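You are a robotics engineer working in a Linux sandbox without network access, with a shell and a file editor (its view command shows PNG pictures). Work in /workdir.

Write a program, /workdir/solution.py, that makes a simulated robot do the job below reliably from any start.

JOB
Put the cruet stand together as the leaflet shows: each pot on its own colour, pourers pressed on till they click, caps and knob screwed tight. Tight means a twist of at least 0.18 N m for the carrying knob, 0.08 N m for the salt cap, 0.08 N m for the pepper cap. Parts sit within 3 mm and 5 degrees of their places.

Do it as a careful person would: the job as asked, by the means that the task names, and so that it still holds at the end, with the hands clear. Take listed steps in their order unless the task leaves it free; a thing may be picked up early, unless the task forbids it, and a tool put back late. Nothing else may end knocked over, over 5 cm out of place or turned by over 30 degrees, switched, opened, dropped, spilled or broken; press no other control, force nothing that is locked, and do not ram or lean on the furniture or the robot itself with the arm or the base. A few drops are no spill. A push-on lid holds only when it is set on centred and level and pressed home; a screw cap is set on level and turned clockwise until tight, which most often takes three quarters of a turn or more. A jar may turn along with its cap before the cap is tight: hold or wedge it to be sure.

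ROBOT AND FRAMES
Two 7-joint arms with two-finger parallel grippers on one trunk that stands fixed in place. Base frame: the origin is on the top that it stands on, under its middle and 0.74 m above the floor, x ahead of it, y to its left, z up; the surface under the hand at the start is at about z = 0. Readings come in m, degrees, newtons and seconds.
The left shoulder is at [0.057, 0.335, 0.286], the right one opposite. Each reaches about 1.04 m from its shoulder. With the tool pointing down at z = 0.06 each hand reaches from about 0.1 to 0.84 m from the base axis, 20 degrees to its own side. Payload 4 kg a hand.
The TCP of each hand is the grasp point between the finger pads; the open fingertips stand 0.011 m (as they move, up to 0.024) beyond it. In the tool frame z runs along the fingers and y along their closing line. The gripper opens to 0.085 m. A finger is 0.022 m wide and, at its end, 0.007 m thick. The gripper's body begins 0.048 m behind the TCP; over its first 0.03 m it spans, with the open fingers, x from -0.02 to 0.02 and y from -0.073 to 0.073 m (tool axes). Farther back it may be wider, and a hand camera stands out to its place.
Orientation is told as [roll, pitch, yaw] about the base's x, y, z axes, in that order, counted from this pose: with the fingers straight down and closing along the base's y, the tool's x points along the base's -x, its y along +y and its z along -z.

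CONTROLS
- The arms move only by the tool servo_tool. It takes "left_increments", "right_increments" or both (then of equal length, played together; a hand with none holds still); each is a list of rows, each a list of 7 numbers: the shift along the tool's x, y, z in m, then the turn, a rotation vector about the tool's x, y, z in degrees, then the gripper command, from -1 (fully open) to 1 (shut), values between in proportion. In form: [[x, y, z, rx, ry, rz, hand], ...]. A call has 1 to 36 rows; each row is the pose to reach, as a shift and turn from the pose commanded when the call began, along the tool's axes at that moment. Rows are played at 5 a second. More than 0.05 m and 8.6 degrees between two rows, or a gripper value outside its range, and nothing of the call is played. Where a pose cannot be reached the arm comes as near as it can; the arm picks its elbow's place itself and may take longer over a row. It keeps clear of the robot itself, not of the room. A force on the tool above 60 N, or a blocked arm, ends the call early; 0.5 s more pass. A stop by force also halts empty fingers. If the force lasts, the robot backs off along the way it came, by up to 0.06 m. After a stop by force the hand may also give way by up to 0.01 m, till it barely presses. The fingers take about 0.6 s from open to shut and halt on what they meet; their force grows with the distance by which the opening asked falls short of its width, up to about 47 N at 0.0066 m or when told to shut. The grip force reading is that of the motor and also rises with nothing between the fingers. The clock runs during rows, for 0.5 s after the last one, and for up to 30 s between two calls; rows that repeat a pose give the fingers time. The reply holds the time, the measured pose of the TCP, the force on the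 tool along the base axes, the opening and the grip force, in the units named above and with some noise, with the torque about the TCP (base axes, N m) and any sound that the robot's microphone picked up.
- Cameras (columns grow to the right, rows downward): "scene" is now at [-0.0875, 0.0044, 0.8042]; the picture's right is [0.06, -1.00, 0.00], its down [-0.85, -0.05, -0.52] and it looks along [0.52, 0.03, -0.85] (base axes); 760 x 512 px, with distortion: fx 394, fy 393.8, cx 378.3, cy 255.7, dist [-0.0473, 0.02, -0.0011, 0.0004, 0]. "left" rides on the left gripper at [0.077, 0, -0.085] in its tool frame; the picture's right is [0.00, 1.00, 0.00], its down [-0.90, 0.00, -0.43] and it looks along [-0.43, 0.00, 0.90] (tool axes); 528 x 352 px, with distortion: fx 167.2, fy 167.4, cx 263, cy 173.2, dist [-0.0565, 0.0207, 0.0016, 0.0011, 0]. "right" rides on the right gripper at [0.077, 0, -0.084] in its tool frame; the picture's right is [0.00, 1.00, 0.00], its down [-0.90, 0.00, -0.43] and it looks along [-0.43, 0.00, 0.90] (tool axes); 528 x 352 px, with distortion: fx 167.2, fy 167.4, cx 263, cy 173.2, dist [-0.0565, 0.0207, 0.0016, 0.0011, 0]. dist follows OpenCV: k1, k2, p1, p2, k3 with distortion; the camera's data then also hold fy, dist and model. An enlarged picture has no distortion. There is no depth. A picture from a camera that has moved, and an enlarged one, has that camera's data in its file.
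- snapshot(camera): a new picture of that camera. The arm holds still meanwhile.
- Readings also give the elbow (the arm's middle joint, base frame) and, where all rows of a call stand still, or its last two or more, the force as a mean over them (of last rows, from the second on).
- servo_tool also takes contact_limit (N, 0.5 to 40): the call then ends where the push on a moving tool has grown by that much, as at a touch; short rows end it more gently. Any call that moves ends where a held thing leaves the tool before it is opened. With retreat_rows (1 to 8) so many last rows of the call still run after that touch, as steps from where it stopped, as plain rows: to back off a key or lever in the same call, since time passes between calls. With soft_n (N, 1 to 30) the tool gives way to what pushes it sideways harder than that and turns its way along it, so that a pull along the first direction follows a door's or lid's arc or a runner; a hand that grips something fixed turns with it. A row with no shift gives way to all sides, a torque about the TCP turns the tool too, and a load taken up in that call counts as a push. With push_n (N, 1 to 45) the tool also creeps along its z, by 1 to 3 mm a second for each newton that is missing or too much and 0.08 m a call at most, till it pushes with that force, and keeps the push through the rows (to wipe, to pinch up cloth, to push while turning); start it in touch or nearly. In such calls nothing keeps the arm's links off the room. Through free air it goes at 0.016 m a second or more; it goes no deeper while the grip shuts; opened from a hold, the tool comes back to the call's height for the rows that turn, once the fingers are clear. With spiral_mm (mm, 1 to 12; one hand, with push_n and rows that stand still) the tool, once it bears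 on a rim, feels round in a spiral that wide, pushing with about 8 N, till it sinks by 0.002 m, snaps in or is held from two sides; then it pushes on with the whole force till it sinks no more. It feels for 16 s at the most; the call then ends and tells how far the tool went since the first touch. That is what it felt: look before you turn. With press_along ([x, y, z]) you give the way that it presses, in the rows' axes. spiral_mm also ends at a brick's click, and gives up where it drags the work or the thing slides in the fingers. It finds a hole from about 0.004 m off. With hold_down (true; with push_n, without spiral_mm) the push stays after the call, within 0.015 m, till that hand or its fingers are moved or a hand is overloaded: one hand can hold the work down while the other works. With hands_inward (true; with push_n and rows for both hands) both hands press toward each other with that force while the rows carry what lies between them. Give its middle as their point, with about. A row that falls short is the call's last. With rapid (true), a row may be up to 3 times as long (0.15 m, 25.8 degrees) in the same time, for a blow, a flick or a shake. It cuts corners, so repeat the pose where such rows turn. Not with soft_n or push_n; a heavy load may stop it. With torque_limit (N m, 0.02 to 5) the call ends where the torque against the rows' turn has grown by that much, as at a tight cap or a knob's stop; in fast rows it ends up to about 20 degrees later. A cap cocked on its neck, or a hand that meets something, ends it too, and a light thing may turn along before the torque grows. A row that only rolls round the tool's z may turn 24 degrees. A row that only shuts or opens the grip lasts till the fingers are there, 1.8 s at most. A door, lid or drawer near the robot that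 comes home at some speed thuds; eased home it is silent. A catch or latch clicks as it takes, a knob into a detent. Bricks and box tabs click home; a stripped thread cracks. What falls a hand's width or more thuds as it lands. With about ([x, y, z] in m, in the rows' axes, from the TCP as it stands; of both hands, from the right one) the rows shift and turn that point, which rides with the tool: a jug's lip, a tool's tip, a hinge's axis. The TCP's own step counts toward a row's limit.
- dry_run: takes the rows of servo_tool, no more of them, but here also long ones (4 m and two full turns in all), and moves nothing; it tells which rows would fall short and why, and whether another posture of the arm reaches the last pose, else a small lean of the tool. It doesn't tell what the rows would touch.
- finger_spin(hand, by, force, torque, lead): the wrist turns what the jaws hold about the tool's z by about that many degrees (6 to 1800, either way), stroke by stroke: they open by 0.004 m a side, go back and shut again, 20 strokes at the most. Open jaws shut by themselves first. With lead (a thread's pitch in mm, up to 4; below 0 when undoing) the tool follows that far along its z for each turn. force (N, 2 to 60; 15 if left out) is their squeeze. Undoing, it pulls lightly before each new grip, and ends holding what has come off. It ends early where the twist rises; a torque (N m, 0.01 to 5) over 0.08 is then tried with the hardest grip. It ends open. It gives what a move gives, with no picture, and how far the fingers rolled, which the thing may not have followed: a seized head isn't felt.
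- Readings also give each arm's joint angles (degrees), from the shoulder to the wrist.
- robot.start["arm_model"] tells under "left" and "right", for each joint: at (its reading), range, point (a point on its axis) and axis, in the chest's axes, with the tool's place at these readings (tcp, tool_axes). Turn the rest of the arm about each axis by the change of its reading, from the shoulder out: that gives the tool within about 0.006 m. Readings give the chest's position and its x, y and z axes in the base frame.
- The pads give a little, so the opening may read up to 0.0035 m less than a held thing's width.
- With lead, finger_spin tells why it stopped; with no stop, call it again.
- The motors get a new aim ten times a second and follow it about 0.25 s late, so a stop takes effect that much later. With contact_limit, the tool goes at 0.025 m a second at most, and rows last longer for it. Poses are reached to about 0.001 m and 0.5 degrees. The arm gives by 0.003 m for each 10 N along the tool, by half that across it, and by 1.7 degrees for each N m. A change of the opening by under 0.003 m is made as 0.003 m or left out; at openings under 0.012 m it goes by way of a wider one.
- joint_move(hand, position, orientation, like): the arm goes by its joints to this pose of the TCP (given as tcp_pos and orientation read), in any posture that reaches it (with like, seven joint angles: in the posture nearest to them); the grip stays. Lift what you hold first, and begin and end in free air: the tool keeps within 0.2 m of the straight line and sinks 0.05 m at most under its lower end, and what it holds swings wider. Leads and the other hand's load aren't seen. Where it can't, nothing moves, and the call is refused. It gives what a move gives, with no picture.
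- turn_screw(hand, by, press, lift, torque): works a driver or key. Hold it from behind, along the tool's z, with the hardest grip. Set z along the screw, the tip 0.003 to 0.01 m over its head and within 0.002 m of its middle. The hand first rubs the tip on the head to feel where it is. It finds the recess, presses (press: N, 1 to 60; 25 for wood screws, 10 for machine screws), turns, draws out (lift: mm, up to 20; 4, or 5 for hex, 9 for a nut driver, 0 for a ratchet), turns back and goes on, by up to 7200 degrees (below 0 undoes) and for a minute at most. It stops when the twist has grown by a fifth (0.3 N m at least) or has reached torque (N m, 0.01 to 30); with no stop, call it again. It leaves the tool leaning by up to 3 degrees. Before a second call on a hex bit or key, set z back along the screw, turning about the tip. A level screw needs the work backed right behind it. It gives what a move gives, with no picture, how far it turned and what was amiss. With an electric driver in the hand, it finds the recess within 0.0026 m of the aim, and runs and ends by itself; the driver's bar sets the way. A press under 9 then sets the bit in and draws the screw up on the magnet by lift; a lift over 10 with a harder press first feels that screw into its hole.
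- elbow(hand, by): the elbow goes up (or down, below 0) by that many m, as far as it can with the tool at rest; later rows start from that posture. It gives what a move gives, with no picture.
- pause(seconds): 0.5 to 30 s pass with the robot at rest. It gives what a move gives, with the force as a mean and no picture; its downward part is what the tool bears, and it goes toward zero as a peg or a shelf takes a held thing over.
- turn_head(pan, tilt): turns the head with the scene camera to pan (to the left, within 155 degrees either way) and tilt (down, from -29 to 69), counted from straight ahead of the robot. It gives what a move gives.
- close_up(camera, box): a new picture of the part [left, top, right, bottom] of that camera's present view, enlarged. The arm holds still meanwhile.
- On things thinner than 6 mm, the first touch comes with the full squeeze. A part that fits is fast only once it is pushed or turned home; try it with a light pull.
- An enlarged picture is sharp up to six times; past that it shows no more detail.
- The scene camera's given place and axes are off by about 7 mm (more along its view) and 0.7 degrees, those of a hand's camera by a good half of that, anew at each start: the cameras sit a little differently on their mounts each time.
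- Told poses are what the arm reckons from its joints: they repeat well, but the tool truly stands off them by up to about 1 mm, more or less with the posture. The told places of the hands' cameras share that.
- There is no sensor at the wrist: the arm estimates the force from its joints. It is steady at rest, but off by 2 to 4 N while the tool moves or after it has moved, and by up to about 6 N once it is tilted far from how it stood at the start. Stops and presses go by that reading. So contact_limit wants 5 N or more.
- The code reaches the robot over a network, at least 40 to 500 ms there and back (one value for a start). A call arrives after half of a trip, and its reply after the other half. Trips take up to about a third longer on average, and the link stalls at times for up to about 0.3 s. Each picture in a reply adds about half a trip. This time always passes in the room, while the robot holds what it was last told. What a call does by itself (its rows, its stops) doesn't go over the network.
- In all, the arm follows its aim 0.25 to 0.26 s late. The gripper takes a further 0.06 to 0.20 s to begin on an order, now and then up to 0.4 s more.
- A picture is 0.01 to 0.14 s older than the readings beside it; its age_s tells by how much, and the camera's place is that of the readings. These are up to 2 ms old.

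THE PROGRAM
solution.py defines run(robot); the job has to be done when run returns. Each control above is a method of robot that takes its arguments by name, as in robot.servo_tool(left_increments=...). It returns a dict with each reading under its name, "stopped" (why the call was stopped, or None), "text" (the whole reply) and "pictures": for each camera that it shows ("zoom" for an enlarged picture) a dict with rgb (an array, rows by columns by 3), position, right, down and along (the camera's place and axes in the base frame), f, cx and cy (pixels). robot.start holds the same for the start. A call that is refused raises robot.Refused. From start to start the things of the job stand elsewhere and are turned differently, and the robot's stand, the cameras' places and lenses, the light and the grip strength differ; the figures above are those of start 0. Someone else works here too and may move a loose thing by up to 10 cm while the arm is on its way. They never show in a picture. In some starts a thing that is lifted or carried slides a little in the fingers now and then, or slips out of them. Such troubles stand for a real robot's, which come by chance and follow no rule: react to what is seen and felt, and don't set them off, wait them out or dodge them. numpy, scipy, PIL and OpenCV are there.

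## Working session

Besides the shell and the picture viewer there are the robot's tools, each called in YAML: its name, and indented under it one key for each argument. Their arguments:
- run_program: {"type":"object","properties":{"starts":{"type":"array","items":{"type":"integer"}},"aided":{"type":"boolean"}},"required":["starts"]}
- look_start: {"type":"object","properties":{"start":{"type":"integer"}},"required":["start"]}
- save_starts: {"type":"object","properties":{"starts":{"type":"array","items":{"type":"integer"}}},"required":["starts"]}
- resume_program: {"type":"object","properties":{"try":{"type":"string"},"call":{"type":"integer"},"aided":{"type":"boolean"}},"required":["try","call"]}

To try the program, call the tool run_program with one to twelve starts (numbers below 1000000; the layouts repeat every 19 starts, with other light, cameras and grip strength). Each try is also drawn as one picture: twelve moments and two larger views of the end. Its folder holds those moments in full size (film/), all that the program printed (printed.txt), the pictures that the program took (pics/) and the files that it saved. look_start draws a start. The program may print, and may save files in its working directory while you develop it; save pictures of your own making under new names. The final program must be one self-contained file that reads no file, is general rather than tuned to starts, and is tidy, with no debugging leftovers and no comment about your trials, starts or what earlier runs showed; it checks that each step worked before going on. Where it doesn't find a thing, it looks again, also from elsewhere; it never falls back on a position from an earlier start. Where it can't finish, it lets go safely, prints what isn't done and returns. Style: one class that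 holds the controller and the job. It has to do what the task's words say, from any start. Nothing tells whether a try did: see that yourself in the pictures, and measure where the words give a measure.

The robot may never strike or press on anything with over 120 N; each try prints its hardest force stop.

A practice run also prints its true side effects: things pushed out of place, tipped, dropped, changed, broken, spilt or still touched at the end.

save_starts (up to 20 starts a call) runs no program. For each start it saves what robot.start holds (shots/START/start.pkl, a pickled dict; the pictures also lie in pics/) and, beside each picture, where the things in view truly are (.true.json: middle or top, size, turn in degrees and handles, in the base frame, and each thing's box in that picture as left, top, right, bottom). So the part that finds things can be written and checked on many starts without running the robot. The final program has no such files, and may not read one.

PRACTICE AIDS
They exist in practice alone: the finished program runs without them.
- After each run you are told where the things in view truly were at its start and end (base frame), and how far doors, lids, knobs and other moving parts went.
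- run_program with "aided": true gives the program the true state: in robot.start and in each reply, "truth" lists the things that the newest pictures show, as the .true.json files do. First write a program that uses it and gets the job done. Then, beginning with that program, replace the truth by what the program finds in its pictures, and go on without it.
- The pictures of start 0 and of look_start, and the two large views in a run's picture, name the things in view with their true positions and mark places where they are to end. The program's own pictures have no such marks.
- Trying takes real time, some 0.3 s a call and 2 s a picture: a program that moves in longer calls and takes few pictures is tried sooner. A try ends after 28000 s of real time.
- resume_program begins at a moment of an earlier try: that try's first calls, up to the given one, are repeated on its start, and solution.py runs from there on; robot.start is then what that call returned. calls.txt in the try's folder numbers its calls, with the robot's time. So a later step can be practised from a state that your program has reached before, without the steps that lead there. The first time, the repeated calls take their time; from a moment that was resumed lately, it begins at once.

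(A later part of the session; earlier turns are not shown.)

```bash
cd /workdir; sed -n 420,860p dev/core.py
```

```text
        if np.linalg.norm(self.pose(hand)[:3] - goal[:3]) > 0.02:
            self.cross(hand, goal, 0.028)

    def travel(self, hand, goal, hanging=0.028):
        for other in set(SIDES) - {hand}:
            self.park(other)
        self.cross(hand, goal, hanging)

    def take_posture(self):
        """Bring both arms to the side, elbows up and wrists in the middle of their range."""
        for hand in SIDES:
            self.move(hand, self.pose(hand) * [1, 1, 0, 1, 1] + [0, 0, PARKED + 0.02, 0, 0])
        for hand, side in SIDES.items():
            self.call("joint_move", hand=hand, position=[0.45, 0.42 * side, PARKED + 0.015],
                      orientation=[0, 0, 180], like=[-25, 15, -15, 80, 5, 85, 10])

    # ---------------------------------------------------------------- planning

    def seat(self, name):
        """The pose that a part has on the stand."""
        part = PARTS[name]
        x, y = (0, 0) if name in ON_THE_POST else SPOTS[part.colour][:2]
        return self.stand + np.r_[turn(self.stand[5]) @ [x * MM, y * MM, part.kind.seat], 0, 0, 0]

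    def things(self, without=None):
        """Kind and place of everything that is known to stand about."""
        poses = {**self.loose, **{name: self.seat(name) for name in self.set_on}}
        found = [(PARTS[name].kind, pose[:3]) for name, pose in poses.items() if name != without]
        return found + ([(PEDESTAL, self.stand[:3])] if without != "post" else [])

    @staticmethod
    def hold(shape, lean):
        """Where the underside of a part is in the tool frame when it is held as meant."""
        tips = np.array([shape.shift, 0, fingertip(shape.width)])
        return tips - tool_axes(0, lean).T @ UP * shape.grip

    @staticmethod
    def hand_pose(place, heading, lean, hold):
        return np.r_[place[:3] - tool_axes(heading, lean) @ hold, heading, lean]

    def stretch(self, hand, pose):
        """How far the wrist is from the shoulder at that pose, and how much it is bent."""
        along = tool_axes(*pose[3:])[:, 2]
        line = pose[:3] - WRIST * along - self.shoulders[hand]
        span = np.linalg.norm(line)
        droop = np.arccos(np.clip((FOREARM ** 2 + span ** 2 - UPPER_ARM ** 2) / (2 * FOREARM * span), -1, 1))
        slope = np.arcsin(line[2] / span) - droop
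        return span, np.degrees(np.arccos(np.r_[np.cos(slope) * unit(line[:2]), np.sin(slope)] @ along))

    def strain(self, hand, pose):
        """Grows past 1 as a pose comes to the end of what the arm can do."""
        span, bent = self.stretch(hand, pose)
        wound = abs(pose[3] - self.bearing(hand, pose))
        excess = [(span - LONGEST) / 0.006, (0.28 - span) / 0.01, (bent - MOST_BENT) / 3, (wound - 140) / 6]
        return np.exp(np.minimum(excess, 30)).sum() + 0.03 * (wound / 90) ** 2 + 0.1 * span

    def crowding(self, poses, opening, name):
        """For each pose: grows past 1 as the hand, coming down to it, nears anything but that part."""
        points = np.vstack([np.stack(np.meshgrid(*[np.linspace(a, b, int((b - a) / 0.009) + 2)
                                                   for a, b in box.T]), -1).reshape(-1, 3)
                            for box in hand_boxes(opening)])
        points = np.array([pose[:3] + points @ tool_axes(*pose[3:]).T for pose in poses])
        slab = [(SLAB, self.stand[:3] + turn(self.stand[5]) @ [x, y, 0])
                for x in np.linspace(-0.084, 0.084, 6) for y in (-0.043, 0.043)]
        cost = np.zeros(len(poses))
        for shape, place in self.things(without=name) + slab + self.rims:
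            if np.linalg.norm(place[:2] - poses[0][:2]) < 0.17 + shape.profile[0, 0]:
                aside = np.linalg.norm(points[..., :2] - place[:2], axis=2)[..., None] - shape.profile[:, 0]
                above = points[..., 2:] - place[2] - shape.profile[:, 1]
                gap = np.where(above < 0, aside, np.hypot(np.maximum(aside, 0), above)).min((1, 2))
                cost += 2 * np.exp(-np.maximum(gap, -0.002 if shape is RIM else -1) / 0.003)
        return cost

    def rate_headings(self, hand, name, place, lean, on_stand):
        """Headings from which to take a part at a place or to bring it there, and the cost of each."""
        shape = PARTS[name].kind
        bearing = self.bearing(hand, place)
        headings = nearest_angle(place[5] + np.array([0, 180]), bearing) if shape.oblong \
            else bearing + np.arange(-150, 151, 5)
        poses = [self.hand_pose(place, heading, lean, self.hold(shape, lean)) for heading in headings]
        lift = np.r_[0, 0, (OVER_STAND if on_stand else OVER_PARTS) - place[2], 0, 0]
        cost = np.array([self.strain(hand, pose) + self.strain(hand, pose + lift) for pose in poses])
        if shape is not PLATE:
            below = np.r_[place[:2], shape.rests] if on_stand else place
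            cost += self.crowding([self.hand_pose(below, heading, lean, self.hold(shape, lean))
                                   for heading in headings], shape.width + (0.007 if on_stand else 0.012), name)
        for heading in () if on_stand else self.bad_headings:
            cost += np.exp(-(np.sin(np.radians(headings - heading)) / 0.6) ** 2)
        return headings, cost

    def plan(self, name):
        """The hand, its lean and the heading with which a part is best taken and brought to its seat."""
        shape, options = PARTS[name].kind, []
        for hand in SIDES:
            for rank, lean in enumerate(shape.leans):
                headings, cost = self.rate_headings(hand, name, self.loose[name], lean, False)
                if not shape.fallen_from:
                    _, bringing = self.rate_headings(hand, name, self.seat(name), lean, True)
                    cost += (bringing if shape is PLATE else bringing.min()) + 0.1 * rank
                options.append((cost.min(), hand, lean, headings[cost.argmin()]))
        return min(options)[1:]

    # ------------------------------------------------------------------ seeing

    @staticmethod
    def told_camera(picture):
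        axes = np.array([picture["right"], picture["down"], picture["along"]]).T
        return np.array(picture["position"]), Rotation.from_matrix(axes).as_matrix()

    def look(self, camera, points):
        """An enlarged picture that holds those points."""
        lens, tool = self.lenses[camera], self.tool(camera) if camera in SIDES else None
        if tool:
            eye, axes = tool[0] + tool[1] @ self.mounts[camera][0], tool[1] @ self.mounts[camera][1]
        else:
            eye, axes = self.told_camera(lens)
        rays = (points - eye) @ axes - self.trims[camera][:3]
        rays = rays[:, :2] / np.maximum(rays[:, 2:], 0.01)
        square = np.minimum((rays ** 2).sum(1, keepdims=True), 3)
        rays *= 1 + lens["dist"][0] * square + lens["dist"][1] * square ** 2
        pixels, size = rays * lens["f"] + [lens["cx"], lens["cy"]], np.array(lens["rgb"].shape[1::-1])
        low, high = np.clip(pixels.min(0), 0, size), np.clip(pixels.max(0), 0, size)
        half = np.maximum((high - low) / 2, size / 12)
        middle = np.clip((low + high) / 2, half, size - half)
        box = [int(edge) for edge in np.r_[middle - half, middle + half]]
        picture = self.call("close_up", camera=camera, box=box)["pictures"]["zoom"]
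        image = cv2.GaussianBlur(picture["rgb"].astype(np.float32), (0, 0), 0.8)
        origin, axes = self.told_camera(picture)
        return SimpleNamespace(
            camera=camera, image=image, grain=grain(image), origin=origin, axes=axes, f=picture["f"],
            centre=np.array([picture["cx"], picture["cy"]]), tool=tool,
            opening=self.readings.get(camera + "_grip_width"))

    def look_at(self, camera, name, pose, margin=0.012):
        radii, heights = PARTS[name].kind.profile.T
        half = 0.11 if PARTS[name].kind is PLATE else radii.max()
        return self.look(camera, box_around(pose, half + margin, pose[2], pose[2] + heights[-1]))

    def overview(self):
        for hand in SIDES:
            self.park(hand)
        return self.look("scene", box_around(WORK_MIDDLE, WORK_REACH, 0, 0.05).clip([0.08, -1, 0], 0.84))

    def eye(self, view):
        return view.origin + view.axes @ self.trims[view.camera][:3]

    def project(self, view, points, trim=None):
        trim = self.trims[view.camera] if trim is None else trim
        rays = ((points - view.origin) @ view.axes - trim[:3]) @ Rotation.from_rotvec(trim[3:]).as_matrix()
        return view.centre + view.f * rays[..., :2] / np.maximum(rays[..., 2:], 1e-3)

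    def pixels_and_normals(self, view, points, tangents):
        pixels = self.project(view, points)
        along = unit(self.project(view, points + 1e-4 * tangents) - pixels)
        return pixels, np.stack([along[..., 1], -along[..., 0]], -1)

    @staticmethod
    def in_picture(view, pixels):
        return ((pixels > 3) & (pixels < np.array(view.image.shape[1::-1]) - 4)).all(-1)

    def in_sight(self, view, points, name):
        """Which points of that part are in the picture and hidden neither by other parts nor by fingers."""
        eye, others = self.eye(view), self.things(without=name)
        if self.held and self.held.name != name:
            others.append((PARTS[self.held.name].kind, self.held_place()))
        seen = self.in_picture(view, self.project(view, points))
        if name in self.set_on[1:]:
            seen &= points[:, 2] > SLAB.profile[-1, 1]
        for shape, place in others:
            seen &= ~behind(points - place, eye - place, shape, 0.001)
        if view.tool:
            start, ends = (eye - view.tool[0]) @ view.tool[1], (points - view.tool[0]) @ view.tool[1]
            boxes = hand_boxes(view.opening)[:8] + np.array([-0.001, 0.001])[:, None]
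            shares = (boxes - start) / (ends - start + 1e-12)[:, None, None]
            enters, leaves = shares.min(2).max(2), shares.max(2).min(2)
            seen &= ~((enters < leaves) & (enters < 1) & (leaves > 0)).any(1)
        return seen

    def outline(self, view, name, pose):
        """What the view should show of a part, of the "foot" or of its "post", in that thing's frame.

        Returns that, and which share it is of what the thing would show if nothing were in the way.
        """
        eye = relative(pose, self.eye(view))
        if name in ("foot", "post"):
            outline = round_outline(POST, eye)
            outline = outline[outline[:, 2] > 0.053]
            if name == "foot":
                marks = foot_marks()
                outline = np.vstack([outline, marks[~behind(marks[:, :3], eye, PEDESTAL, 0.001)]])
            name = "post"
        elif PARTS[name].kind is PLATE:
            marks = plate_marks()
            facing = (np.cross(marks[:, 3:], UP) * (eye - marks[:, :3])).sum(1) > 0
            outline = np.vstack([marks, marks[facing] - [0, 0, 0.004, 0, 0, 0]])
            outline = outline[~behind(outline[:, :3], eye, PLATE, 0.001)]
        else:
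            outline = round_outline(PARTS[name].kind, eye)
        seen = self.in_sight(view, placed(pose, outline)[0], name)
        return outline[seen], seen.mean()

    @staticmethod
    def edges(view, pixels, normals, span):
        """The likeliest edge within so many pixels along each normal, and how well it agrees."""
        steps = np.arange(-span - 1, span + 1.01, 0.5)
        lines = pixels[:, None] + steps[:, None] * normals[:, None]
        colours = sample(view.image, lines)
        contrast = np.linalg.norm(colours[:, 2:] - colours[:, :-2], axis=2)
        before, here, after = contrast[:, :-2], contrast[:, 1:-1], contrast[:, 2:]
        agreement = (sample(view.grain, lines[:, 2:-2]) * doubled(normals)[:, None]).sum(2).clip(0)
        agreement *= (here >= before) & (here >= after)
        merit = agreement * np.sqrt(here) * np.exp(-(steps[2:-2] / span) ** 2)
        at = np.arange(len(pixels)), merit.argmax(1)
        nudge = (before[at] - after[at]) / np.minimum(before[at] - 2 * here[at] + after[at], -1e-6)
        return pixels + (steps[at[1] + 2] + 0.25 * nudge.clip(-1, 1))[:, None] * normals, agreement[at]

    def fit(self, views, name, pose, spread, spans=(5, 3, 2), trim_spread=(0,) * 6):
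        """Draw a thing's outline onto the edges in the views.

        The pose, and the trim of the first view's camera, give by about their spreads.
        Spans tell, round by round, over how many pixels (or FINEST, if more) edges are sought.
        Returns the pose and the least share of the outline that lies on edges in a view.
        """
        camera = views[0].camera
        start, spread = np.r_[pose, self.trims[camera]], np.r_[spread, trim_spread]
        free = np.diag(spread)[spread > 0]
        change = np.zeros(len(free))

        def misses(change):
            state = start + change @ free
            return [((self.project(view, placed(state, outline)[0], state[6:]) - edge) * normals).sum(1)
                    for view, outline, normals, edge, _ in matches]

        for span in spans:
            pose, matches = (start + change @ free)[:6], []
            for view in views:
                outline, _ = self.outline(view, name, pose)
                if len(outline) < 12:
                    return pose, 0.0
                points, tangents = placed(pose, outline)
                pixels, normals = self.pixels_and_normals(view, points, tangents)
                dot = max(FINEST * view.f / np.linalg.norm(points.mean(0) - view.origin), 1)
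                matches.append((view, outline, normals / dot, *self.edges(view, pixels, normals, span * dot)))
            agreement = np.concatenate([match[4] for match in matches])
            for _ in range(3):
                miss = np.concatenate(misses(change))
                slopes = np.array([np.concatenate(misses(change + 1e-4 * step)) - miss
                                   for step in np.eye(len(free))]) / 1e-4
                weighted = slopes * agreement / (1 + (miss / (0.3 * span)) ** 2) ** 2
                change -= np.linalg.solve(weighted @ slopes.T + np.eye(len(free)), weighted @ miss + change)
            self.trims[camera] = (start + change @ free)[6:]
        support = [np.mean((np.abs(miss) < 1.2) * match[4]) for miss, match in zip(misses(change), matches)]
        return (start + change @ free)[:6], min(support)

    def colour_at(self, view, points):
        pixels = self.project(view, points)
        pixels = pixels[self.in_picture(view, pixels)]
        return np.median(sample(view.image, pixels[None])[0], axis=0) if len(pixels) else np.full(3, np.nan, "f")

    def colour_is(self, view, colour, points, around):
        """Whether those points have that colour, seen against the ones around."""
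        own, ground = self.colour_at(view, points), self.colour_at(view, around)
        hue, saturation, _ = cv2.cvtColor(own[None, None], cv2.COLOR_RGB2HSV)[0, 0]
        values = nearest_angle(hue, 120), saturation, own.sum() / (ground.sum() + 1)
        return all(low <= value <= high for value, (low, high) in zip(values, COLOURS[colour]))

    def looks_like(self, view, name, pose):
        """Whether a thing at that pose has the colours of that part."""
        if name == "foot":
            green, red, orange, _, _, blue = [
                self.colour_at(view, placed(pose, ring(x * MM, y * MM, 0.006, 0.012))[0])
                for x, y, _, _ in SPOTS.values()]
            return (green - red) @ [-1, 1, 0] > 35 or (blue - orange) @ [-1, 0, 1] > 70
        shape, eye = PARTS[name].kind, relative(pose, self.eye(view))
        if shape is PLATE:
            return np.linalg.norm(pose[:2] - self.stand[:2]) > 0.08
        around = ring(0, 0, 0, shape.profile[:, 0].max() + 0.015)
        around = around[~behind(around[:, :3], eye, shape, 0.002)]
        return self.colour_is(view, PARTS[name].colour, placed(pose, skin(shape, eye))[0], placed(pose, around)[0])

    def vacant(self, name, pose):
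        """Whether a loose part could stand there: off the foot, the plate and the other parts."""
        if name in ("foot", "holder plate"):
            return True
        for slab in (self.stand, self.loose.get("holder plate")):
            if slab is not None and (np.abs((pose - slab)[:3] @ turn(slab[5]))[:2] < [0.104, 0.063]).all():
                return False
        return all(np.linalg.norm(pose[:2] - place[:2]) > shape.profile[0, 0]
                   for shape, place in self.things(without=name))

    def search_round(self, view, shape, middle, reach, yaws):
        """The poses near the middle at which the edges run most like that kind's outline."""
        eye = self.eye(view)
        distance = np.linalg.norm(eye - middle[:3])
        cell = np.clip(1.5 * distance / view.f, 0.001, 0.002)
        blocks = int(np.ceil(reach / (16 * cell)))
        steps = (np.arange(32 * blocks) - 16 * blocks + 0.5) * cell
        grid = middle[:3] + np.dstack([*np.meshgrid(steps, steps), np.zeros((len(steps),) * 2)])
        field = cv2.GaussianBlur(view.grain, (0, 0), 0.4 * cell * view.f / distance)
        score = np.zeros((*grid.shape[:2], len(yaws)))
        for i, j, k in np.ndindex(blocks, blocks, len(yaws)):
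            block = np.s_[32 * i:32 * i + 32, 32 * j:32 * j + 32]
            places = grid[block].reshape(-1, 3)
            pose = np.r_[places.mean(0), 0, 0, yaws[k]]
            points, tangents = placed(pose, round_outline(shape, relative(pose, eye), 0.004))
            _, normals = self.pixels_and_normals(view, points, tangents)
            found = sample(field, self.project(view, places[:, None] + (points - pose[:3])))
            score[block][..., k] = (found * doubled(normals)).sum(2).mean(1).reshape(32, 32)
        score, yaws = score.max(2), yaws[score.argmax(2)]
        peaks = (score == maximum_filter(score, 7)) & (score > 0.2)
        return [np.r_[grid[peaks][i], 0, 0, yaws[peaks][i]] for i in np.argsort(-score[peaks])[:30]]

    def search_flat(self, view, marks, middle, reach, yaws, cell=0.0015):
        """The poses near the middle at which the edges run most like those level marks."""
        half = int(np.linalg.norm(marks[:, :2], axis=1).max() / cell) + 2
        steps = np.arange(-int(reach / cell) - half, int(reach / cell) + half + 1) * cell
        grid = middle[:3] + np.dstack([*np.meshgrid(steps, steps), np.full((len(steps),) * 2, marks[0, 2])])
        pixels = self.project(view, grid)
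        blur = 0.4 * cell * view.f / np.linalg.norm(self.eye(view) - middle[:3])
        field = grain(sample(cv2.GaussianBlur(view.image, (0, 0), blur), pixels), 6.0)
        field *= cv2.erode(self.in_picture(view, pixels).astype(np.uint8), None)[..., None]
        score = best_yaw = np.zeros((len(steps) - 2 * half,) * 2)
        for yaw in yaws:
            points, tangents = placed(np.r_[np.zeros(5), yaw], marks)
            columns, rows = np.rint(points[:, :2] / cell).astype(int).T + half
            pattern = np.zeros((2 * half + 1, 2 * half + 1, 2), np.float32)
            pattern[rows, columns] = -doubled(tangents)
            match = cv2.matchTemplate(field, pattern, cv2.TM_CCORR)
            score, best_yaw = np.maximum(score, match), np.where(match > score, yaw, best_yaw)
        peaks = (score == maximum_filter(score, 9)) & (score > 0)
        places, yaws = grid[half:-half, half:-half][peaks], best_yaw[peaks]
        return [np.r_[places[i, :2], middle[2], 0, 0, yaws[i]] for i in np.argsort(-score[peaks])[:5]]

    def candidates(self, view, name, middle, reach):
        """Likely poses of a thing near the middle, the best first.  A middle without a yaw leaves it open."""
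        yaws = np.arange(0, 360, 2) if len(middle) == 3 else middle[5] + np.arange(-12, 13, 2)
        if name == "foot" or PARTS[name].kind is PLATE:
            poses = self.search_flat(view, foot_marks() if name == "foot" else plate_marks(), middle, reach, yaws)
        else:
            shape = PARTS[name].kind
            poses = self.search_round(view, shape, middle, reach, yaws[::3] if shape.oblong else np.zeros(1))
        return [pose for pose in poses if self.vacant(name, pose) and self.looks_like(view, name, pose)][:3]

    def spot(self, view, name, middle, reach):
        """The pose of a thing near the middle and its support, or None and 0 if it is not seen there."""
        spread = LOOSE_FIT if name == "foot" else [0.004, 0.004, *PARTS[name].kind.play]
        spans = (12, 8, 5, 3, 2) if spread[2] else (5, 3, 2)
        fits = [self.fit([view], name, pose, spread, spans) for pose in self.candidates(view, name, middle, reach)]
        fits = [(pose, support * min(self.outline(view, name, pose)[1] / 0.7, 1)) for pose, support in fits]
        return max([fit for fit in fits if fit[1] > FOUND], key=lambda fit: fit[1], default=(None, 0))

    def search(self, view, names, middle, reach):
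        """Look for the best fitting of those things in a wide view, and make sure of it in enlarged ones.

        Returns its pose under its name, or nothing.
        """
        found, best = {}, 0
        for name in names:
            for pose in self.candidates(view, name, middle, reach):
                close = self.look_at(view.camera, "holder plate" if name == "foot" else name, pose, 0.02)
                pose, support = self.spot(close, name, pose, 0.012)
                if support > max(best, 0 if name in ("foot", *STEPS) else FOUND_FALLEN):
                    found, best = {name: pose}, support
                if support > FOUND_FALLEN:
                    break
        return found

    def find(self, names, height):
        """Search from the head and, failing that, from the hands over the table."""
        found = self.search(self.overview(), names, np.r_[WORK_MIDDLE[:2], height], WORK_REACH)
        for x, y in [(0.5, 0), (0.5, -0.25), (0.6, -0.2), (0.3, 0.1), (0.5, 0.25), (0.45, 0.4)]:
            if not found:
                hand, middle = "left" if y > 0.15 else "right", np.array([x, y, height])
                self.travel(hand, np.r_[x, y, 0.32, self.bearing(hand, middle), 0])
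                found = self.search(self.look(hand, box_around(middle, 0.22, 0, 0.1)), names, middle, 0.2)
        if not found:
            raise RuntimeError(f"the {names[0]} is not to be seen")
        return found

    def rims_near(self, view, place):
        """The long straight edges that pass a place closely, taken for rims of trays."""
        spokes, offsets = ring(0, 0, 0, 1, np.pi / 90), np.arange(0.012, 0.04, 0.0007)
        (radius, height), outward, along = RIM.profile[-1], spokes[:, None, :3], spokes[:, None, 3:]
        points = np.r_[place[:2], height] + offsets[:, None, None, None] * outward \
            + np.linspace(-0.05, 0.05, 30)[:, None] * along
        pixels, normals = self.pixels_and_normals(view, points, along)
        found = sample(view.grain, pixels.reshape(-1, 30, 2)).reshape(pixels.shape)
        score = (found * doubled(normals)).sum(3).mean(2)
        peaks = (score == maximum_filter(score, (len(offsets), 41), mode=("nearest", "wrap"))) & (score > 0.6)
        return [(RIM, np.r_[place[:2], 0] + (offsets[i] - 0.002 + radius) * spokes[j, :3])
                for i, j in np.argwhere(peaks)]

    def survey(self):
        """Note where the loose parts stand, as far as the head sees them."""
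        view = self.overview()
        for name in STEPS:
            self.loose |= self.search(view, [name], WORK_MIDDLE, WORK_REACH)

    def calibrate(self, camera, views, poses):
        """Correct a camera's pose so that its views, which put the foot at those poses, agree on it."""
        marks = foot_marks(0.02)
        seen = [self.project(view, placed(pose, marks)[0]) for view, pose in zip(views, poses)]
        spread = np.array([0.005, 0.005, 0, 0, 0, 3]) * (camera in SIDES)

        def misses(change):
            points, trim = placed(self.stand + change[:6] * spread, marks)[0], change[6:] * TRIM_SPREAD
            return np.r_[np.ravel([self.project(view, points, trim) for view in views]) - np.ravel(seen), change]

        change = least_squares(misses, np.zeros(12)).x
        self.trims[camera] = change[6:] * TRIM_SPREAD
        self.stand, support = self.fit(views, "foot", self.stand + change[:6] * spread, spread,
                                       (4, 3, 2), TRIM_SPREAD)
        if support < SURE:
            raise RuntimeError(f"the views of the {camera} camera do not agree on the foot")

    def look_at_foot(self, camera, reach):
        corners = [[i * 0.108, j * 0.06, 0] for i in (-1, 1) for j in (-1, 1)] + [[0, 0, 0.16]]
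        view = self.look(camera, np.vstack([box_around(corner, reach / 2, corner[2], corner[2]) for corner
                                            in self.stand[:3] + corners @ turn(self.stand[5]).T]))
        pose, _ = self.spot(view, "foot", self.stand, reach)
        if pose is None:
            raise RuntimeError("the foot is not where it was")
        return view, pose

    def calibrate_with(self, hand):
        """Look at the foot from all round and from two heights, then from the head."""
        before = self.find(["foot"], 0)["foot"]
        self.stand = before * ON_THE_TABLE
        self.openings[hand] = WIDE_OPEN
        views, poses = [], []
        for wound, lean, height, aside in [(0, 0, 0.33, 0), (90, 20, 0.27, 0), (125, 0, 0.22, 0.06),
                                           (45, 0, 0.22, -0.06), (-45, 0, 0.22, 0.06),
                                           (-125, 0, 0.22, -0.06), (-90, 20, 0.27, 0)]:
            heading = self.bearing(hand, self.stand) + wound
            offset = turn(heading) @ [0.8 * height * np.tan(np.radians(lean)), aside, height]
            goal = np.r_[self.stand[:3] + offset, heading, lean]
            self.travel(hand, self.within_reach(hand, goal, goal[2]))
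            view, pose = self.look_at_foot(hand, 0.02 if views else 0.045)
            views.append(view)
            poses.append(pose)
            self.stand = np.mean(poses, axis=0) * ON_THE_TABLE
```

```bash
cd /workdir; sed -n 860,1330p dev/core.py
```

```text
            self.stand = np.mean(poses, axis=0) * ON_THE_TABLE
        self.calibrate(hand, views, poses)
        self.park(hand)
        view, pose = self.look_at_foot("scene", 0.05)
        if np.linalg.norm(pose[:2] - before[:2]) > 0.006:
            raise RuntimeError("the foot has been moved")
        self.calibrate("scene", [view], [pose])

    def track_stand(self, camera):
        """Find the stand where it was or nearby, and tell whether it has been moved."""
        name, height = ("holder plate", PLATE.seat) if self.set_on else ("foot", 0)
        old, lift = self.stand, np.array([0, 0, height, 0, 0, 0])

        def match(view, pose, spans):
            self.stand = pose - lift
            return self.fit([view], name, pose, [0.004, 0.004, 0, 0, 0, 3], spans)

        view = self.look_at(camera, "holder plate", old + lift, 0.01)
        fits = [match(view, old + lift, (6, 3, 2))]
        if fits[0][1] < 0.6:
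            fits.append(match(view, fits[0][0], (24, 16, 10, 6, 3, 2)))
        if max(support for _, support in fits) < 0.5:
            view = self.look(camera, box_around(old, 0.24, height, height))
            marks, yaws = plate_marks() if self.set_on else foot_marks(), old[5] + np.arange(-40, 41, 2)
            fits += [match(view, pose, (6, 3, 2)) for pose in self.search_flat(view, marks, old + lift, 0.13, yaws)]
        pose, support = max(fits, key=lambda fit: fit[1])
        self.stand = pose - lift if support > FOUND else old
        if support <= FOUND:
            raise RuntimeError("the stand is not to be seen")
        return np.linalg.norm(pose[:2] - old[:2]) > 0.006

    # ---------------------------------------------------------------- handling

    def held_place(self):
        position, axes = self.tool(self.held.hand)
        return position + axes @ self.held.hold

    def look_from_above(self, hand, name):
        """Look straight down on a part, note where it and its neighbours are now, and return the view."""
        for _ in range(3):
            place = self.loose[name]
            bearing = self.bearing(hand, place)
            outward = np.degrees(np.arctan2(*(place - self.stand)[1::-1]))
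            heading = np.clip(nearest_angle(outward, bearing), bearing - 115, bearing + 115)
            self.travel(hand, np.r_[place[:2] - turn(heading)[:2, 0] * 0.06, 0.22, heading, 0])
            wide = self.look(hand, box_around(place, 0.15, 0, 0.05))
            for other in STEPS[len(self.done) + 1:]:
                if np.linalg.norm(self.loose.get(other, place)[:2] - place[:2]) < 0.2:
                    pose, support = self.spot(wide, other, np.r_[place[:2], FLOORS[1]], 0.14)
                    if support > 0.5:
                        self.loose[other] = pose
            view = self.look_at(hand, name, place, 0.02)
            pose, _ = self.spot(view, name, place, 0.015)
            if pose is not None:
                self.loose[name], self.rims = pose, self.rims_near(wide, pose)
                return view
            del self.loose[name]
            self.loose |= self.search(wide, [name], place[:3], 0.14) or self.find([name], FLOORS[1])
        del self.loose[name]
        raise RuntimeError(f"the {name} is not seen from above")

    def pick(self, name):
        """Take a loose part."""
        shape = PARTS[name].kind
        hand = self.plan(name)[0]
        above = self.look_from_above(hand, name)
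        if self.plan(name)[0] != hand:
            hand = self.plan(name)[0]
            above = self.look_from_above(hand, name)
        _, lean, heading = self.plan(name)
        self.bad_headings.append(heading)
        hold, place = self.hold(shape, lean), self.loose[name]
        self.openings[hand] = shape.width + (0.02 if shape is PLATE else 0.012)
        hover = self.hand_pose(place + np.r_[UP * (shape.profile[-1, 1] - shape.grip + 0.02), 0, 0, 0],
                               heading, lean, hold)
        self.travel(hand, np.r_[hover[:2], max(hover[2], OVER_PARTS + 0.025), hover[3:]])
        if self.lower(hand, hover) > 0.004:
            raise RuntimeError(f"something is in the way over the {name}")
        beside = self.look_at(hand, name, place)
        found, _ = self.fit([above, beside], name, place, [0.003, 0.003, 0.004, *shape.play[1:]], (12, 6, 3, 2))
        found[2] = FLOORS[np.abs(FLOORS - found[2]).argmin()] if found[2] < 0.008 else found[2]
        found, support = self.fit([beside], name, found, [0.002, 0.002, 0, *shape.play[1:]], (4, 2))
        if support < SURE or np.linalg.norm(found[:2] - place[:2]) > 0.004:
            raise RuntimeError(f"the {name} is not where it was")
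        heading += found[5] - place[5]
        self.loose[name] = found
        goal = self.hand_pose(found, heading, lean, hold)
        self.move(hand, goal + np.r_[0, 0, hover[2] - goal[2] - 0.008, 0, 0])
        if shape.fallen_from:
            goal = self.roll_clear(hand, name, goal)
        if self.lower(hand, goal) > 0.0045:
            raise RuntimeError(f"the fingers do not get down beside the {name}")
        if not self.holds(self.grip(hand, 0), shape):
            self.grip(hand, shape.width + 0.012)
            raise RuntimeError(f"the fingers do not shut on the {name} alone")
        position, axes = self.tool(hand)
        found = self.loose.pop(name)
        self.held = SimpleNamespace(
            name=name, hand=hand, hold=axes.T @ (found[:3] - position) * [1, 0, 1], lean=self.pose(hand)[4],
            source=found, heading=heading, facing=nearest_angle(heading - found[5], 90))
        if shape is not SLEEVE:  # it leaves a peg behind
            self.clearings.append(found)

    def roll_clear(self, hand, name, goal):
        """Roll a fallen part, between the open fingers, away from a rim that they would land on.

        Returns the hand's goal, shifted with the part.
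        """
        place, across = self.loose[name], turn(goal[3])[:, 1]
        away = sum(across @ (place[:3] - rim) for _, rim in self.rims)
        lift = np.r_[0, 0, RIM.profile[-1, 1] + 0.0015 - place[2] - PARTS[name].kind.grip, 0, 0]
        if lift[2] < 0 or abs(away) < 0.3:
            return goal
        shift = 0.018 * np.sign(away) * across
        self.lower(hand, goal + lift)
        self.lower(hand, goal + lift + np.r_[shift, 0, 0])
        self.loose[name] = place + np.r_[shift, 0, 0, 0]
        return goal + np.r_[shift, 0, 0]

    def hand_over(self, name):
        """Tip a fallen part's top toward the other hand, which takes it from there as if it stood upright."""
        held, shape = self.held, PARTS[name].kind
        giver, (taker,) = held.hand, set(SIDES) - {held.hand}
        base, forward = PARTS[held.name].kind.base, 1 if held.facing < 90 else -1
        slant = (base[4] + held.source[4]) / 2
        offset = (placed(held.source, base[None])[0][0] - held.source[:3]) @ tool_axes(held.heading, held.lean)
        self.travel(giver, np.r_[MEETING, -90 * SIDES[giver] * forward, held.lean - slant * forward], 0.08)
        underside = self.held_place() + self.tool(giver)[1] @ offset
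        lean = min(shape.leans, key=lambda lean: self.rate_headings(taker, name, self.seat(name), lean, True)[1].min())
        tipped = Rotation.from_euler("x", slant * SIDES[giver], degrees=True).as_matrix()
        axes = tipped @ tool_axes(0, lean)
        roll, pitch, yaw = Rotation.from_matrix(axes * [-1, 1, -1]).as_euler("xyz", degrees=True)
        goal = np.r_[underside - axes @ self.hold(shape, lean), nearest_angle(yaw + 180, 0), -pitch, roll]
        clear = goal + np.r_[tipped @ UP * (shape.profile[-1, 1] - shape.grip + 0.02), 0, 0, 0]
        self.openings[taker] = shape.width + 0.02
        self.move(taker, clear + np.r_[tipped @ UP * 0.04, 0, 0, 0], clear)
        if self.lower(taker, goal, 8) > 0.003 or not self.holds(self.grip(taker, 0), shape):
            self.grip(taker, shape.width + 0.02)
            self.move(taker, clear)
            raise RuntimeError(f"the {taker} hand does not get hold of the {name}")
        source = min(self.clearings, key=lambda place: np.linalg.norm(place[:3] - self.shoulders[taker]))
        self.held = SimpleNamespace(name=name, hand=taker, hold=self.hold(shape, lean), lean=lean,
                                    source=source * [1, 1, 1, 0, 0, 0], heading=self.bearing(taker, source))
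        self.grip(giver, PARTS[held.name].kind.width + 0.012)
        self.move(giver, self.pose(giver) - np.r_[0.07 * self.tool(giver)[1][:, 2], 0, 0])

    @staticmethod
    def holds(opening, shape):
        return -0.004 < opening - shape.width < 0.0014

    def see_held(self):
        """Make sure that the part is in the hand, and allow for it if it has slid down or tipped there."""
        held, shape = self.held, PARTS[self.held.name].kind
        if not self.holds(self.readings[held.hand + "_grip_width"], shape):
            raise RuntimeError(f"the {held.name} is not in the fingers")
        heading, lean = self.pose(held.hand)[3:]
        back = -1 if shape is PLATE and held.facing > 90 else 1
        pose = np.r_[self.held_place(), 0, back * (lean - held.lean), heading + 90 * (1 - back)]
        view = self.look_at(held.hand, held.name, pose, 0.015)
        sliding, tipping = [0.0002, 0.0002, 0.003, 0, 0, shape is PLATE], [0.003, 0.003, 0.003, 0, 4, shape is PLATE]
        fits = [self.fit([view], held.name, pose - [0, 0, drop, 0, 0, 0], sliding, (8, 4, 2))
                for drop in (0, 0.004, 0.008, 0.012)]
        found, support = max(fits, key=lambda fit: fit[1] + 0.15 * (abs(fit[0][2] - pose[2]) < 0.0025))
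        tipped, better = self.fit([view], held.name, pose, tipping, (20, 12, 6, 3, 2))
        if better > max(FOUND, support + 0.2) and abs(tipped[4] - pose[4]) > 6:
            found = tipped
        elif support < SURE or pose[2] - found[2] < 0.0025:
            return
        held.hold = held.hold + self.tool(held.hand)[1].T @ (found - pose)[:3] * [1, 0, 1]
        held.lean += back * (pose[4] - found[4])

    def aim(self, name):
        """Where the held part has to come down: over its hole, or over the part that takes it."""
        hand, onto = self.held.hand, PARTS[name].onto
        if PARTS[name].kind is SLEEVE:
            view = self.look(hand, box_around(self.stand, 0.012, 0.09, 0.16))
            pose, support = self.fit([view], "post", self.stand, [0.001, 0.001, 0, 0, 0, 0], (8, 4, 2))
        elif onto:
            view = self.look_at(hand, onto, self.seat(onto))
            pose, support = self.fit([view], onto, self.seat(onto), [0.001, 0.001, 0, 0, 0, 0], (6, 3, 2))
        else:
            return self.seat(name)[:2]
        near = support > SURE and np.linalg.norm(pose[:2] - self.seat(name)[:2]) < 0.0025
        return pose[:2] if near else self.seat(name)[:2]

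    def bring(self, name):
        """Carry the held part over its seat, and return the hand's pose with the part set on."""
        held, shape = self.held, PARTS[name].kind
        hand, camera = held.hand, "scene" if shape is PLATE else held.hand

        def over(place, height):
            return self.hand_pose(np.r_[place[:2], height], heading, held.lean, held.hold)

        for _ in range(4):
            headings, cost = self.rate_headings(hand, name, self.seat(name), held.lean, True)
            heading = headings[int(held.facing > 90) if shape is PLATE else cost.argmin()]
            goal = over(self.seat(name), OVER_STAND)
            self.travel(hand, goal, goal[2] - OVER_STAND)
            self.see_held()
            if self.track_stand(camera):
                continue
            if shape is PLATE:
                heading = nearest_angle(self.stand[5] + 180 * (held.facing > 90), heading)
            elif shape.meets < 0.14:
                self.move(hand, over(self.seat(name), OVER_STAND - 0.003))
                if self.lower(hand, over(self.seat(name), shape.meets + 0.025), 8) > 0.004:
                    raise RuntimeError(f"something is in the way of the {name}")
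                self.see_held()
                if self.track_stand(camera):
                    continue
            place = self.aim(name)
            for height in (0.014, 0.008, 0.004):
                self.follow(hand, [over(place, shape.meets + height)], step=0.004, contact_limit=8)
            return over(place, shape.rests)
        raise RuntimeError("the stand does not stay in one place")

    def insert(self, name):
        """Lower the held part onto its seat, feeling for the way in where it bears on a rim."""
        hand, shape = self.held.hand, PARTS[name].kind
        slack = min((shape.meets - shape.rests) / 2, 0.012)
        for spiral in (3, 4, 6):
            goal = self.bring(name)
            self.lower(hand, goal - [0, 0, slack + 0.001, 0, 0])
            if self.pose(hand)[2] - goal[2] > slack:
                self.play(hand, [self.pose(hand)] * 8, push_n=10, spiral_mm=spiral)
                self.lower(hand, np.r_[self.pose(hand)[:2], goal[2] - slack - 0.001, goal[3:]], 8)
            if self.pose(hand)[2] - goal[2] <= slack:
                self.held = None
                self.set_on.append(name)
                self.grip(hand, shape.width + (0.02 if shape is PLATE else 0.008))
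                if shape is PLATE:
                    self.move(hand, self.pose(hand) - np.r_[0.05 * self.tool(hand)[1][:, 2], 0, 0])
                return self.withdraw(hand)
        raise RuntimeError(f"the {name} does not go onto its seat")

    def withdraw(self, hand):
        """Take the open hand up and clear of the stand."""
        pose = self.pose(hand)
        raised = np.r_[pose[:2], max(pose[2] + 0.03, OVER_STAND + 0.028), pose[3:]]
        self.move(hand, self.within_reach(hand, raised, pose[2]))

    def put_back(self):
        """Set the held part down where it was taken from, and let go."""
        held = self.held
        if self.readings[held.hand + "_grip_width"] > PARTS[held.name].kind.width - 0.006:
            goal = self.hand_pose(held.source, held.heading, held.lean, held.hold)
            if np.linalg.norm(self.held_place()[:2] - held.source[:2]) > 0.01:
                self.travel(held.hand, goal + [0, 0, OVER_PARTS, 0, 0], goal[2] - held.source[2])
            self.lower(held.hand, goal - [0, 0, 0.008, 0, 0])
            self.loose[held.name] = held.source
        self.held = None
        self.grip(held.hand, PARTS[held.name].kind.width + 0.012)

    # --------------------------------------------------------------- fastening

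    def come_onto(self, name, opening, height, sweep=0):
        """Bring an empty hand down to a part on the stand, as if to hold it with its underside at that height.

        The hand is left room to turn by so many degrees to either side.
        """
        shape, options, steps = PARTS[name].kind, [], 2 * sweep // 5 + 1
        for hand in SIDES:
            for lean in shape.leans:
                headings, cost = self.rate_headings(hand, name, self.seat(name), lean, True)
                cost = np.convolve(cost, np.ones(steps) / steps, "valid") + 0.2 * (self.pose(hand)[2] > 0.3)
                options.append((cost.min(), hand, lean, headings[cost.argmin() + steps // 2]))
        _, hand, lean, heading = min(options)

        def over(level):
            return self.hand_pose(np.r_[self.seat(name)[:2], level], heading, lean, self.hold(shape, lean))

        self.openings[hand] = opening
        self.travel(hand, over(OVER_STAND + 0.005))
        if self.track_stand(hand):
            raise RuntimeError("the stand has been moved")
        self.move(hand, over(OVER_STAND))
        if self.lower(hand, over(height)) > 0.003:
            raise RuntimeError(f"the fingers do not get down to the {name}")
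        return hand, heading, lean

    def missing(self, name):
        """The error for a part that turns out not to be on the stand."""
        self.set_on.remove(name)
        return RuntimeError(f"the {name} is not on its seat")

    def twist(self, hand, name):
        """The torque on the tool about a part's axis."""
        lever = self.tool(hand)[0] - self.seat(name)[:3]
        return self.readings[hand + "_wrist_torque"][2] + np.cross(lever, self.readings[hand + "_force"])[2]

    def screw_knob(self, name):
        """Spin the knob down its thread, then measure a last twist by the step in the torque on letting go."""
        opening = KNOB.width + 0.01
        hand, _, _ = self.come_onto(name, opening, KNOB.rests - 0.002)
        if self.grip(hand, 0) < KNOB.width - 0.008:
            raise self.missing(name)
        for _ in range(5):
            reply = self.call("finger_spin", hand=hand, by=720, force=20, torque=KNOB_TWIST, lead=1.0)
            if "rose to the torque" in reply["text"]:
                break
        self.call("finger_spin", hand=hand, by=60, force=20, torque=0.45)
        for roll in (1, 1.3, 1.6, 2, 2.5, 3, 4, 6):
            self.grip(hand, 0)
            self.call("servo_tool", **{hand + "_increments": [[0, 0, 0, 0, 0, roll, 1]]})
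            loaded = self.twist(hand, name)
            self.grip(hand, opening)
            if loaded - self.twist(hand, name) >= KNOB_TWIST:
                return
        raise RuntimeError(f"the {name} does not get tight")

    def press_pourer(self, name):
        """Press on the pourer's shoulder, with the fingertips on both sides of its spout, till it clicks."""
        hand, _, _ = self.come_onto(name, 0.012, POURER.rests + 0.02)
        if self.lower(hand, self.pose(hand) - [0, 0, 0.012, 0, 0]) < 0.002:
            raise self.missing(name)
        self.clicked = False
        for push in (20, 30, 40, 45, 45):
            if not self.clicked and self.readings[hand + "_grip_width"] < 0.016:
                self.play(hand, [self.pose(hand)] * 8, push_n=push)
        self.follow(hand, [self.pose(hand) + [0, 0, 0.03, 0, 0]])
        if not self.clicked:
            raise RuntimeError(f"the {name} does not click")

    def feel_top(self, hand, above):
        """The height of the TCP at which the shut fingertips, coming down from that pose, meet something."""
        self.move(hand, np.r_[self.pose(hand)[:2], above[2], self.pose(hand)[3:]], above)
        self.grip(hand, 0)
        self.lower(hand, above - [0, 0, 0.03, 0, 0])
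        top = self.pose(hand)[2]
        self.move(hand, above)
        self.grip(hand, CAP.width + 0.01)
        return top

    def stroke(self, hand, name, arc, push):
        """Grip a cap and turn it along the arc, pressing its shaker onto the foot so that it cannot spin freely.

        Returns the least twist that was reached, which is what ebbs from the wrist's torque right afterwards.
        """
        self.move(hand, arc[0])
        self.grip(hand, 0)
        self.play(hand, [self.pose(hand)] * 3 + arc[1:], push_n=push)
        twist = self.twist(hand, name)
        self.call("pause", seconds=1)
        twist -= self.twist(hand, name)
        gripped = self.holds(self.readings[hand + "_grip_width"], CAP)
        self.grip(hand, CAP.width + 0.006)
        self.follow(hand, [pose + [0, 0, GIVE * push, 0, 0] for pose in arc[::-1]])
        return twist * gripped

    def screw_cap(self, name):
        """Turn the cap till it sinks no more and takes a firm twist."""
        hand, heading, lean = self.come_onto(name, CAP.width + 0.01, CAP.rests + 0.022, CAP_SWEEP)
        seat, hold, angles = self.seat(name), self.hold(CAP, lean), np.linspace(CAP_SWEEP, -CAP_SWEEP, 11)

        def at(height, angle=0):
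            return np.r_[self.hand_pose(seat, heading + angle, lean, hold)[:2], height, heading + angle, lean]

        top, push = self.feel_top(hand, at(self.pose(hand)[2])), 20
        for _ in range(10):
            if top < CAP.seat + 0.037:
                raise self.missing(name)
            arcs = [[at(top - CAP_DEPTH - 0.0003 * stroke, angle) for angle in angles]
                    for stroke in range(3 if push == 20 else 2)]
            twist = max(self.stroke(hand, name, arc, push) for arc in arcs)
            sunk = top - self.feel_top(hand, at(top + 0.008))
            top -= sunk
            self.run_down += sunk
            if push > 20 and sunk < 0.0003 and twist >= CAP_TWIST:
                break
            push = 20 if sunk > 0.0007 and twist < CAP_TWIST else min(push + 8, 36)
        else:
            raise RuntimeError(f"the {name} does not get tight")
        if self.run_down < 0.001:
            raise RuntimeError(f"the {name} does not run down its thread")

    # --------------------------------------------------------------------- job

    def on_seat(self, name):
        """Whether a part is seen on its seat, from where the nearer hand is or from some other side."""
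        hand = min(SIDES, key=lambda side: np.linalg.norm((self.pose(side) - self.stand[:5])[:2]))
        self.withdraw(hand)
        for wound in (None, 0, -80, 80):
            if wound is not None:
                heading = self.bearing(hand, self.stand) + wound
                self.travel(hand, np.r_[self.seat(name)[:2] - 0.03 * turn(heading)[:2, 0], 0.23, heading, 0])
            with suppress(RuntimeError):
                self.track_stand(hand)
                seat = self.seat(name)
                pose, support = self.fit([self.look_at(hand, name, seat)], name, seat, [0.002, 0.002, 0, 0, 0, 0])
                if support > SURE and np.linalg.norm(pose[:2] - seat[:2]) < 0.003:
                    return True
        return False

    def locate(self, name):
        """Look for a part about the table and, failing that, on its seat, onto which it may have dropped.

        After a setback it may also have fallen over.
        """
        try:
            self.loose |= self.find([name, *FALLEN[name]] if self.setbacks else [name], FLOORS[1])
        except RuntimeError:
            self.set_on.append(name)
            if not self.on_seat(name):
                self.set_on.remove(name)
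                raise

    def mount(self, name):
        """Bring a part to its seat, unless it is there, and make it fast."""
        forms = {name, *FALLEN[name]}
        if name not in self.set_on and not forms & set(self.loose):
            self.locate(name)
        for form in forms & set(self.loose):
            self.pick(form)
            if form != name:
                self.hand_over(name)
            self.insert(name)
        for shape, fasten in ((KNOB, self.screw_knob), (POURER, self.press_pourer), (CAP, self.screw_cap)):
            if PARTS[name].kind is shape:
                fasten(name)
        if not self.on_seat(name):
            raise self.missing(name)

    def let_go(self):
        if self.held:
            self.put_back()
        for hand in SIDES:
            if self.pose(hand)[2] < OVER_STAND:
                self.grip(hand, max(self.openings[hand], self.readings[hand + "_grip_width"] + 0.004))
                self.withdraw(hand)

    def persist(self, step, *arguments):
        """Do a step, and begin it anew, with empty hands, where it goes wrong."""
        for self.setbacks in range(TRIES):
            try:
                self.let_go()
                return step(*arguments)
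            except RuntimeError as trouble:
                if self.setbacks == TRIES - 1:
                    raise
                print(f"{trouble}: trying again")

    def assemble(self):
        self.take_posture()
        self.call("turn_head", pan=0, tilt=60)
        self.lenses["scene"] = self.call("snapshot", camera="scene")["pictures"]["scene"]
        for hand in SIDES:
            self.persist(self.calibrate_with, hand)
        self.survey()
        for name in STEPS:
            self.bad_headings, self.rims, self.run_down = [], [], 0
            self.persist(self.mount, name)
            self.done.append(name)
            print(f"{name}: in place")

    def run(self):
        try:
            self.assemble()
        except RuntimeError as trouble:
            print(f"giving up: {trouble}")
        try:
            self.let_go()
            for hand in SIDES:
                self.park(hand)
        except RuntimeError as trouble:
            print(f"while clearing the hands: {trouble}")
        left = [name for name in STEPS if name not in self.done]
        print("not done: " + ", ".join(left) if left else "the cruet stand is complete")


def run(robot):
    CruetStand(robot).run()
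```

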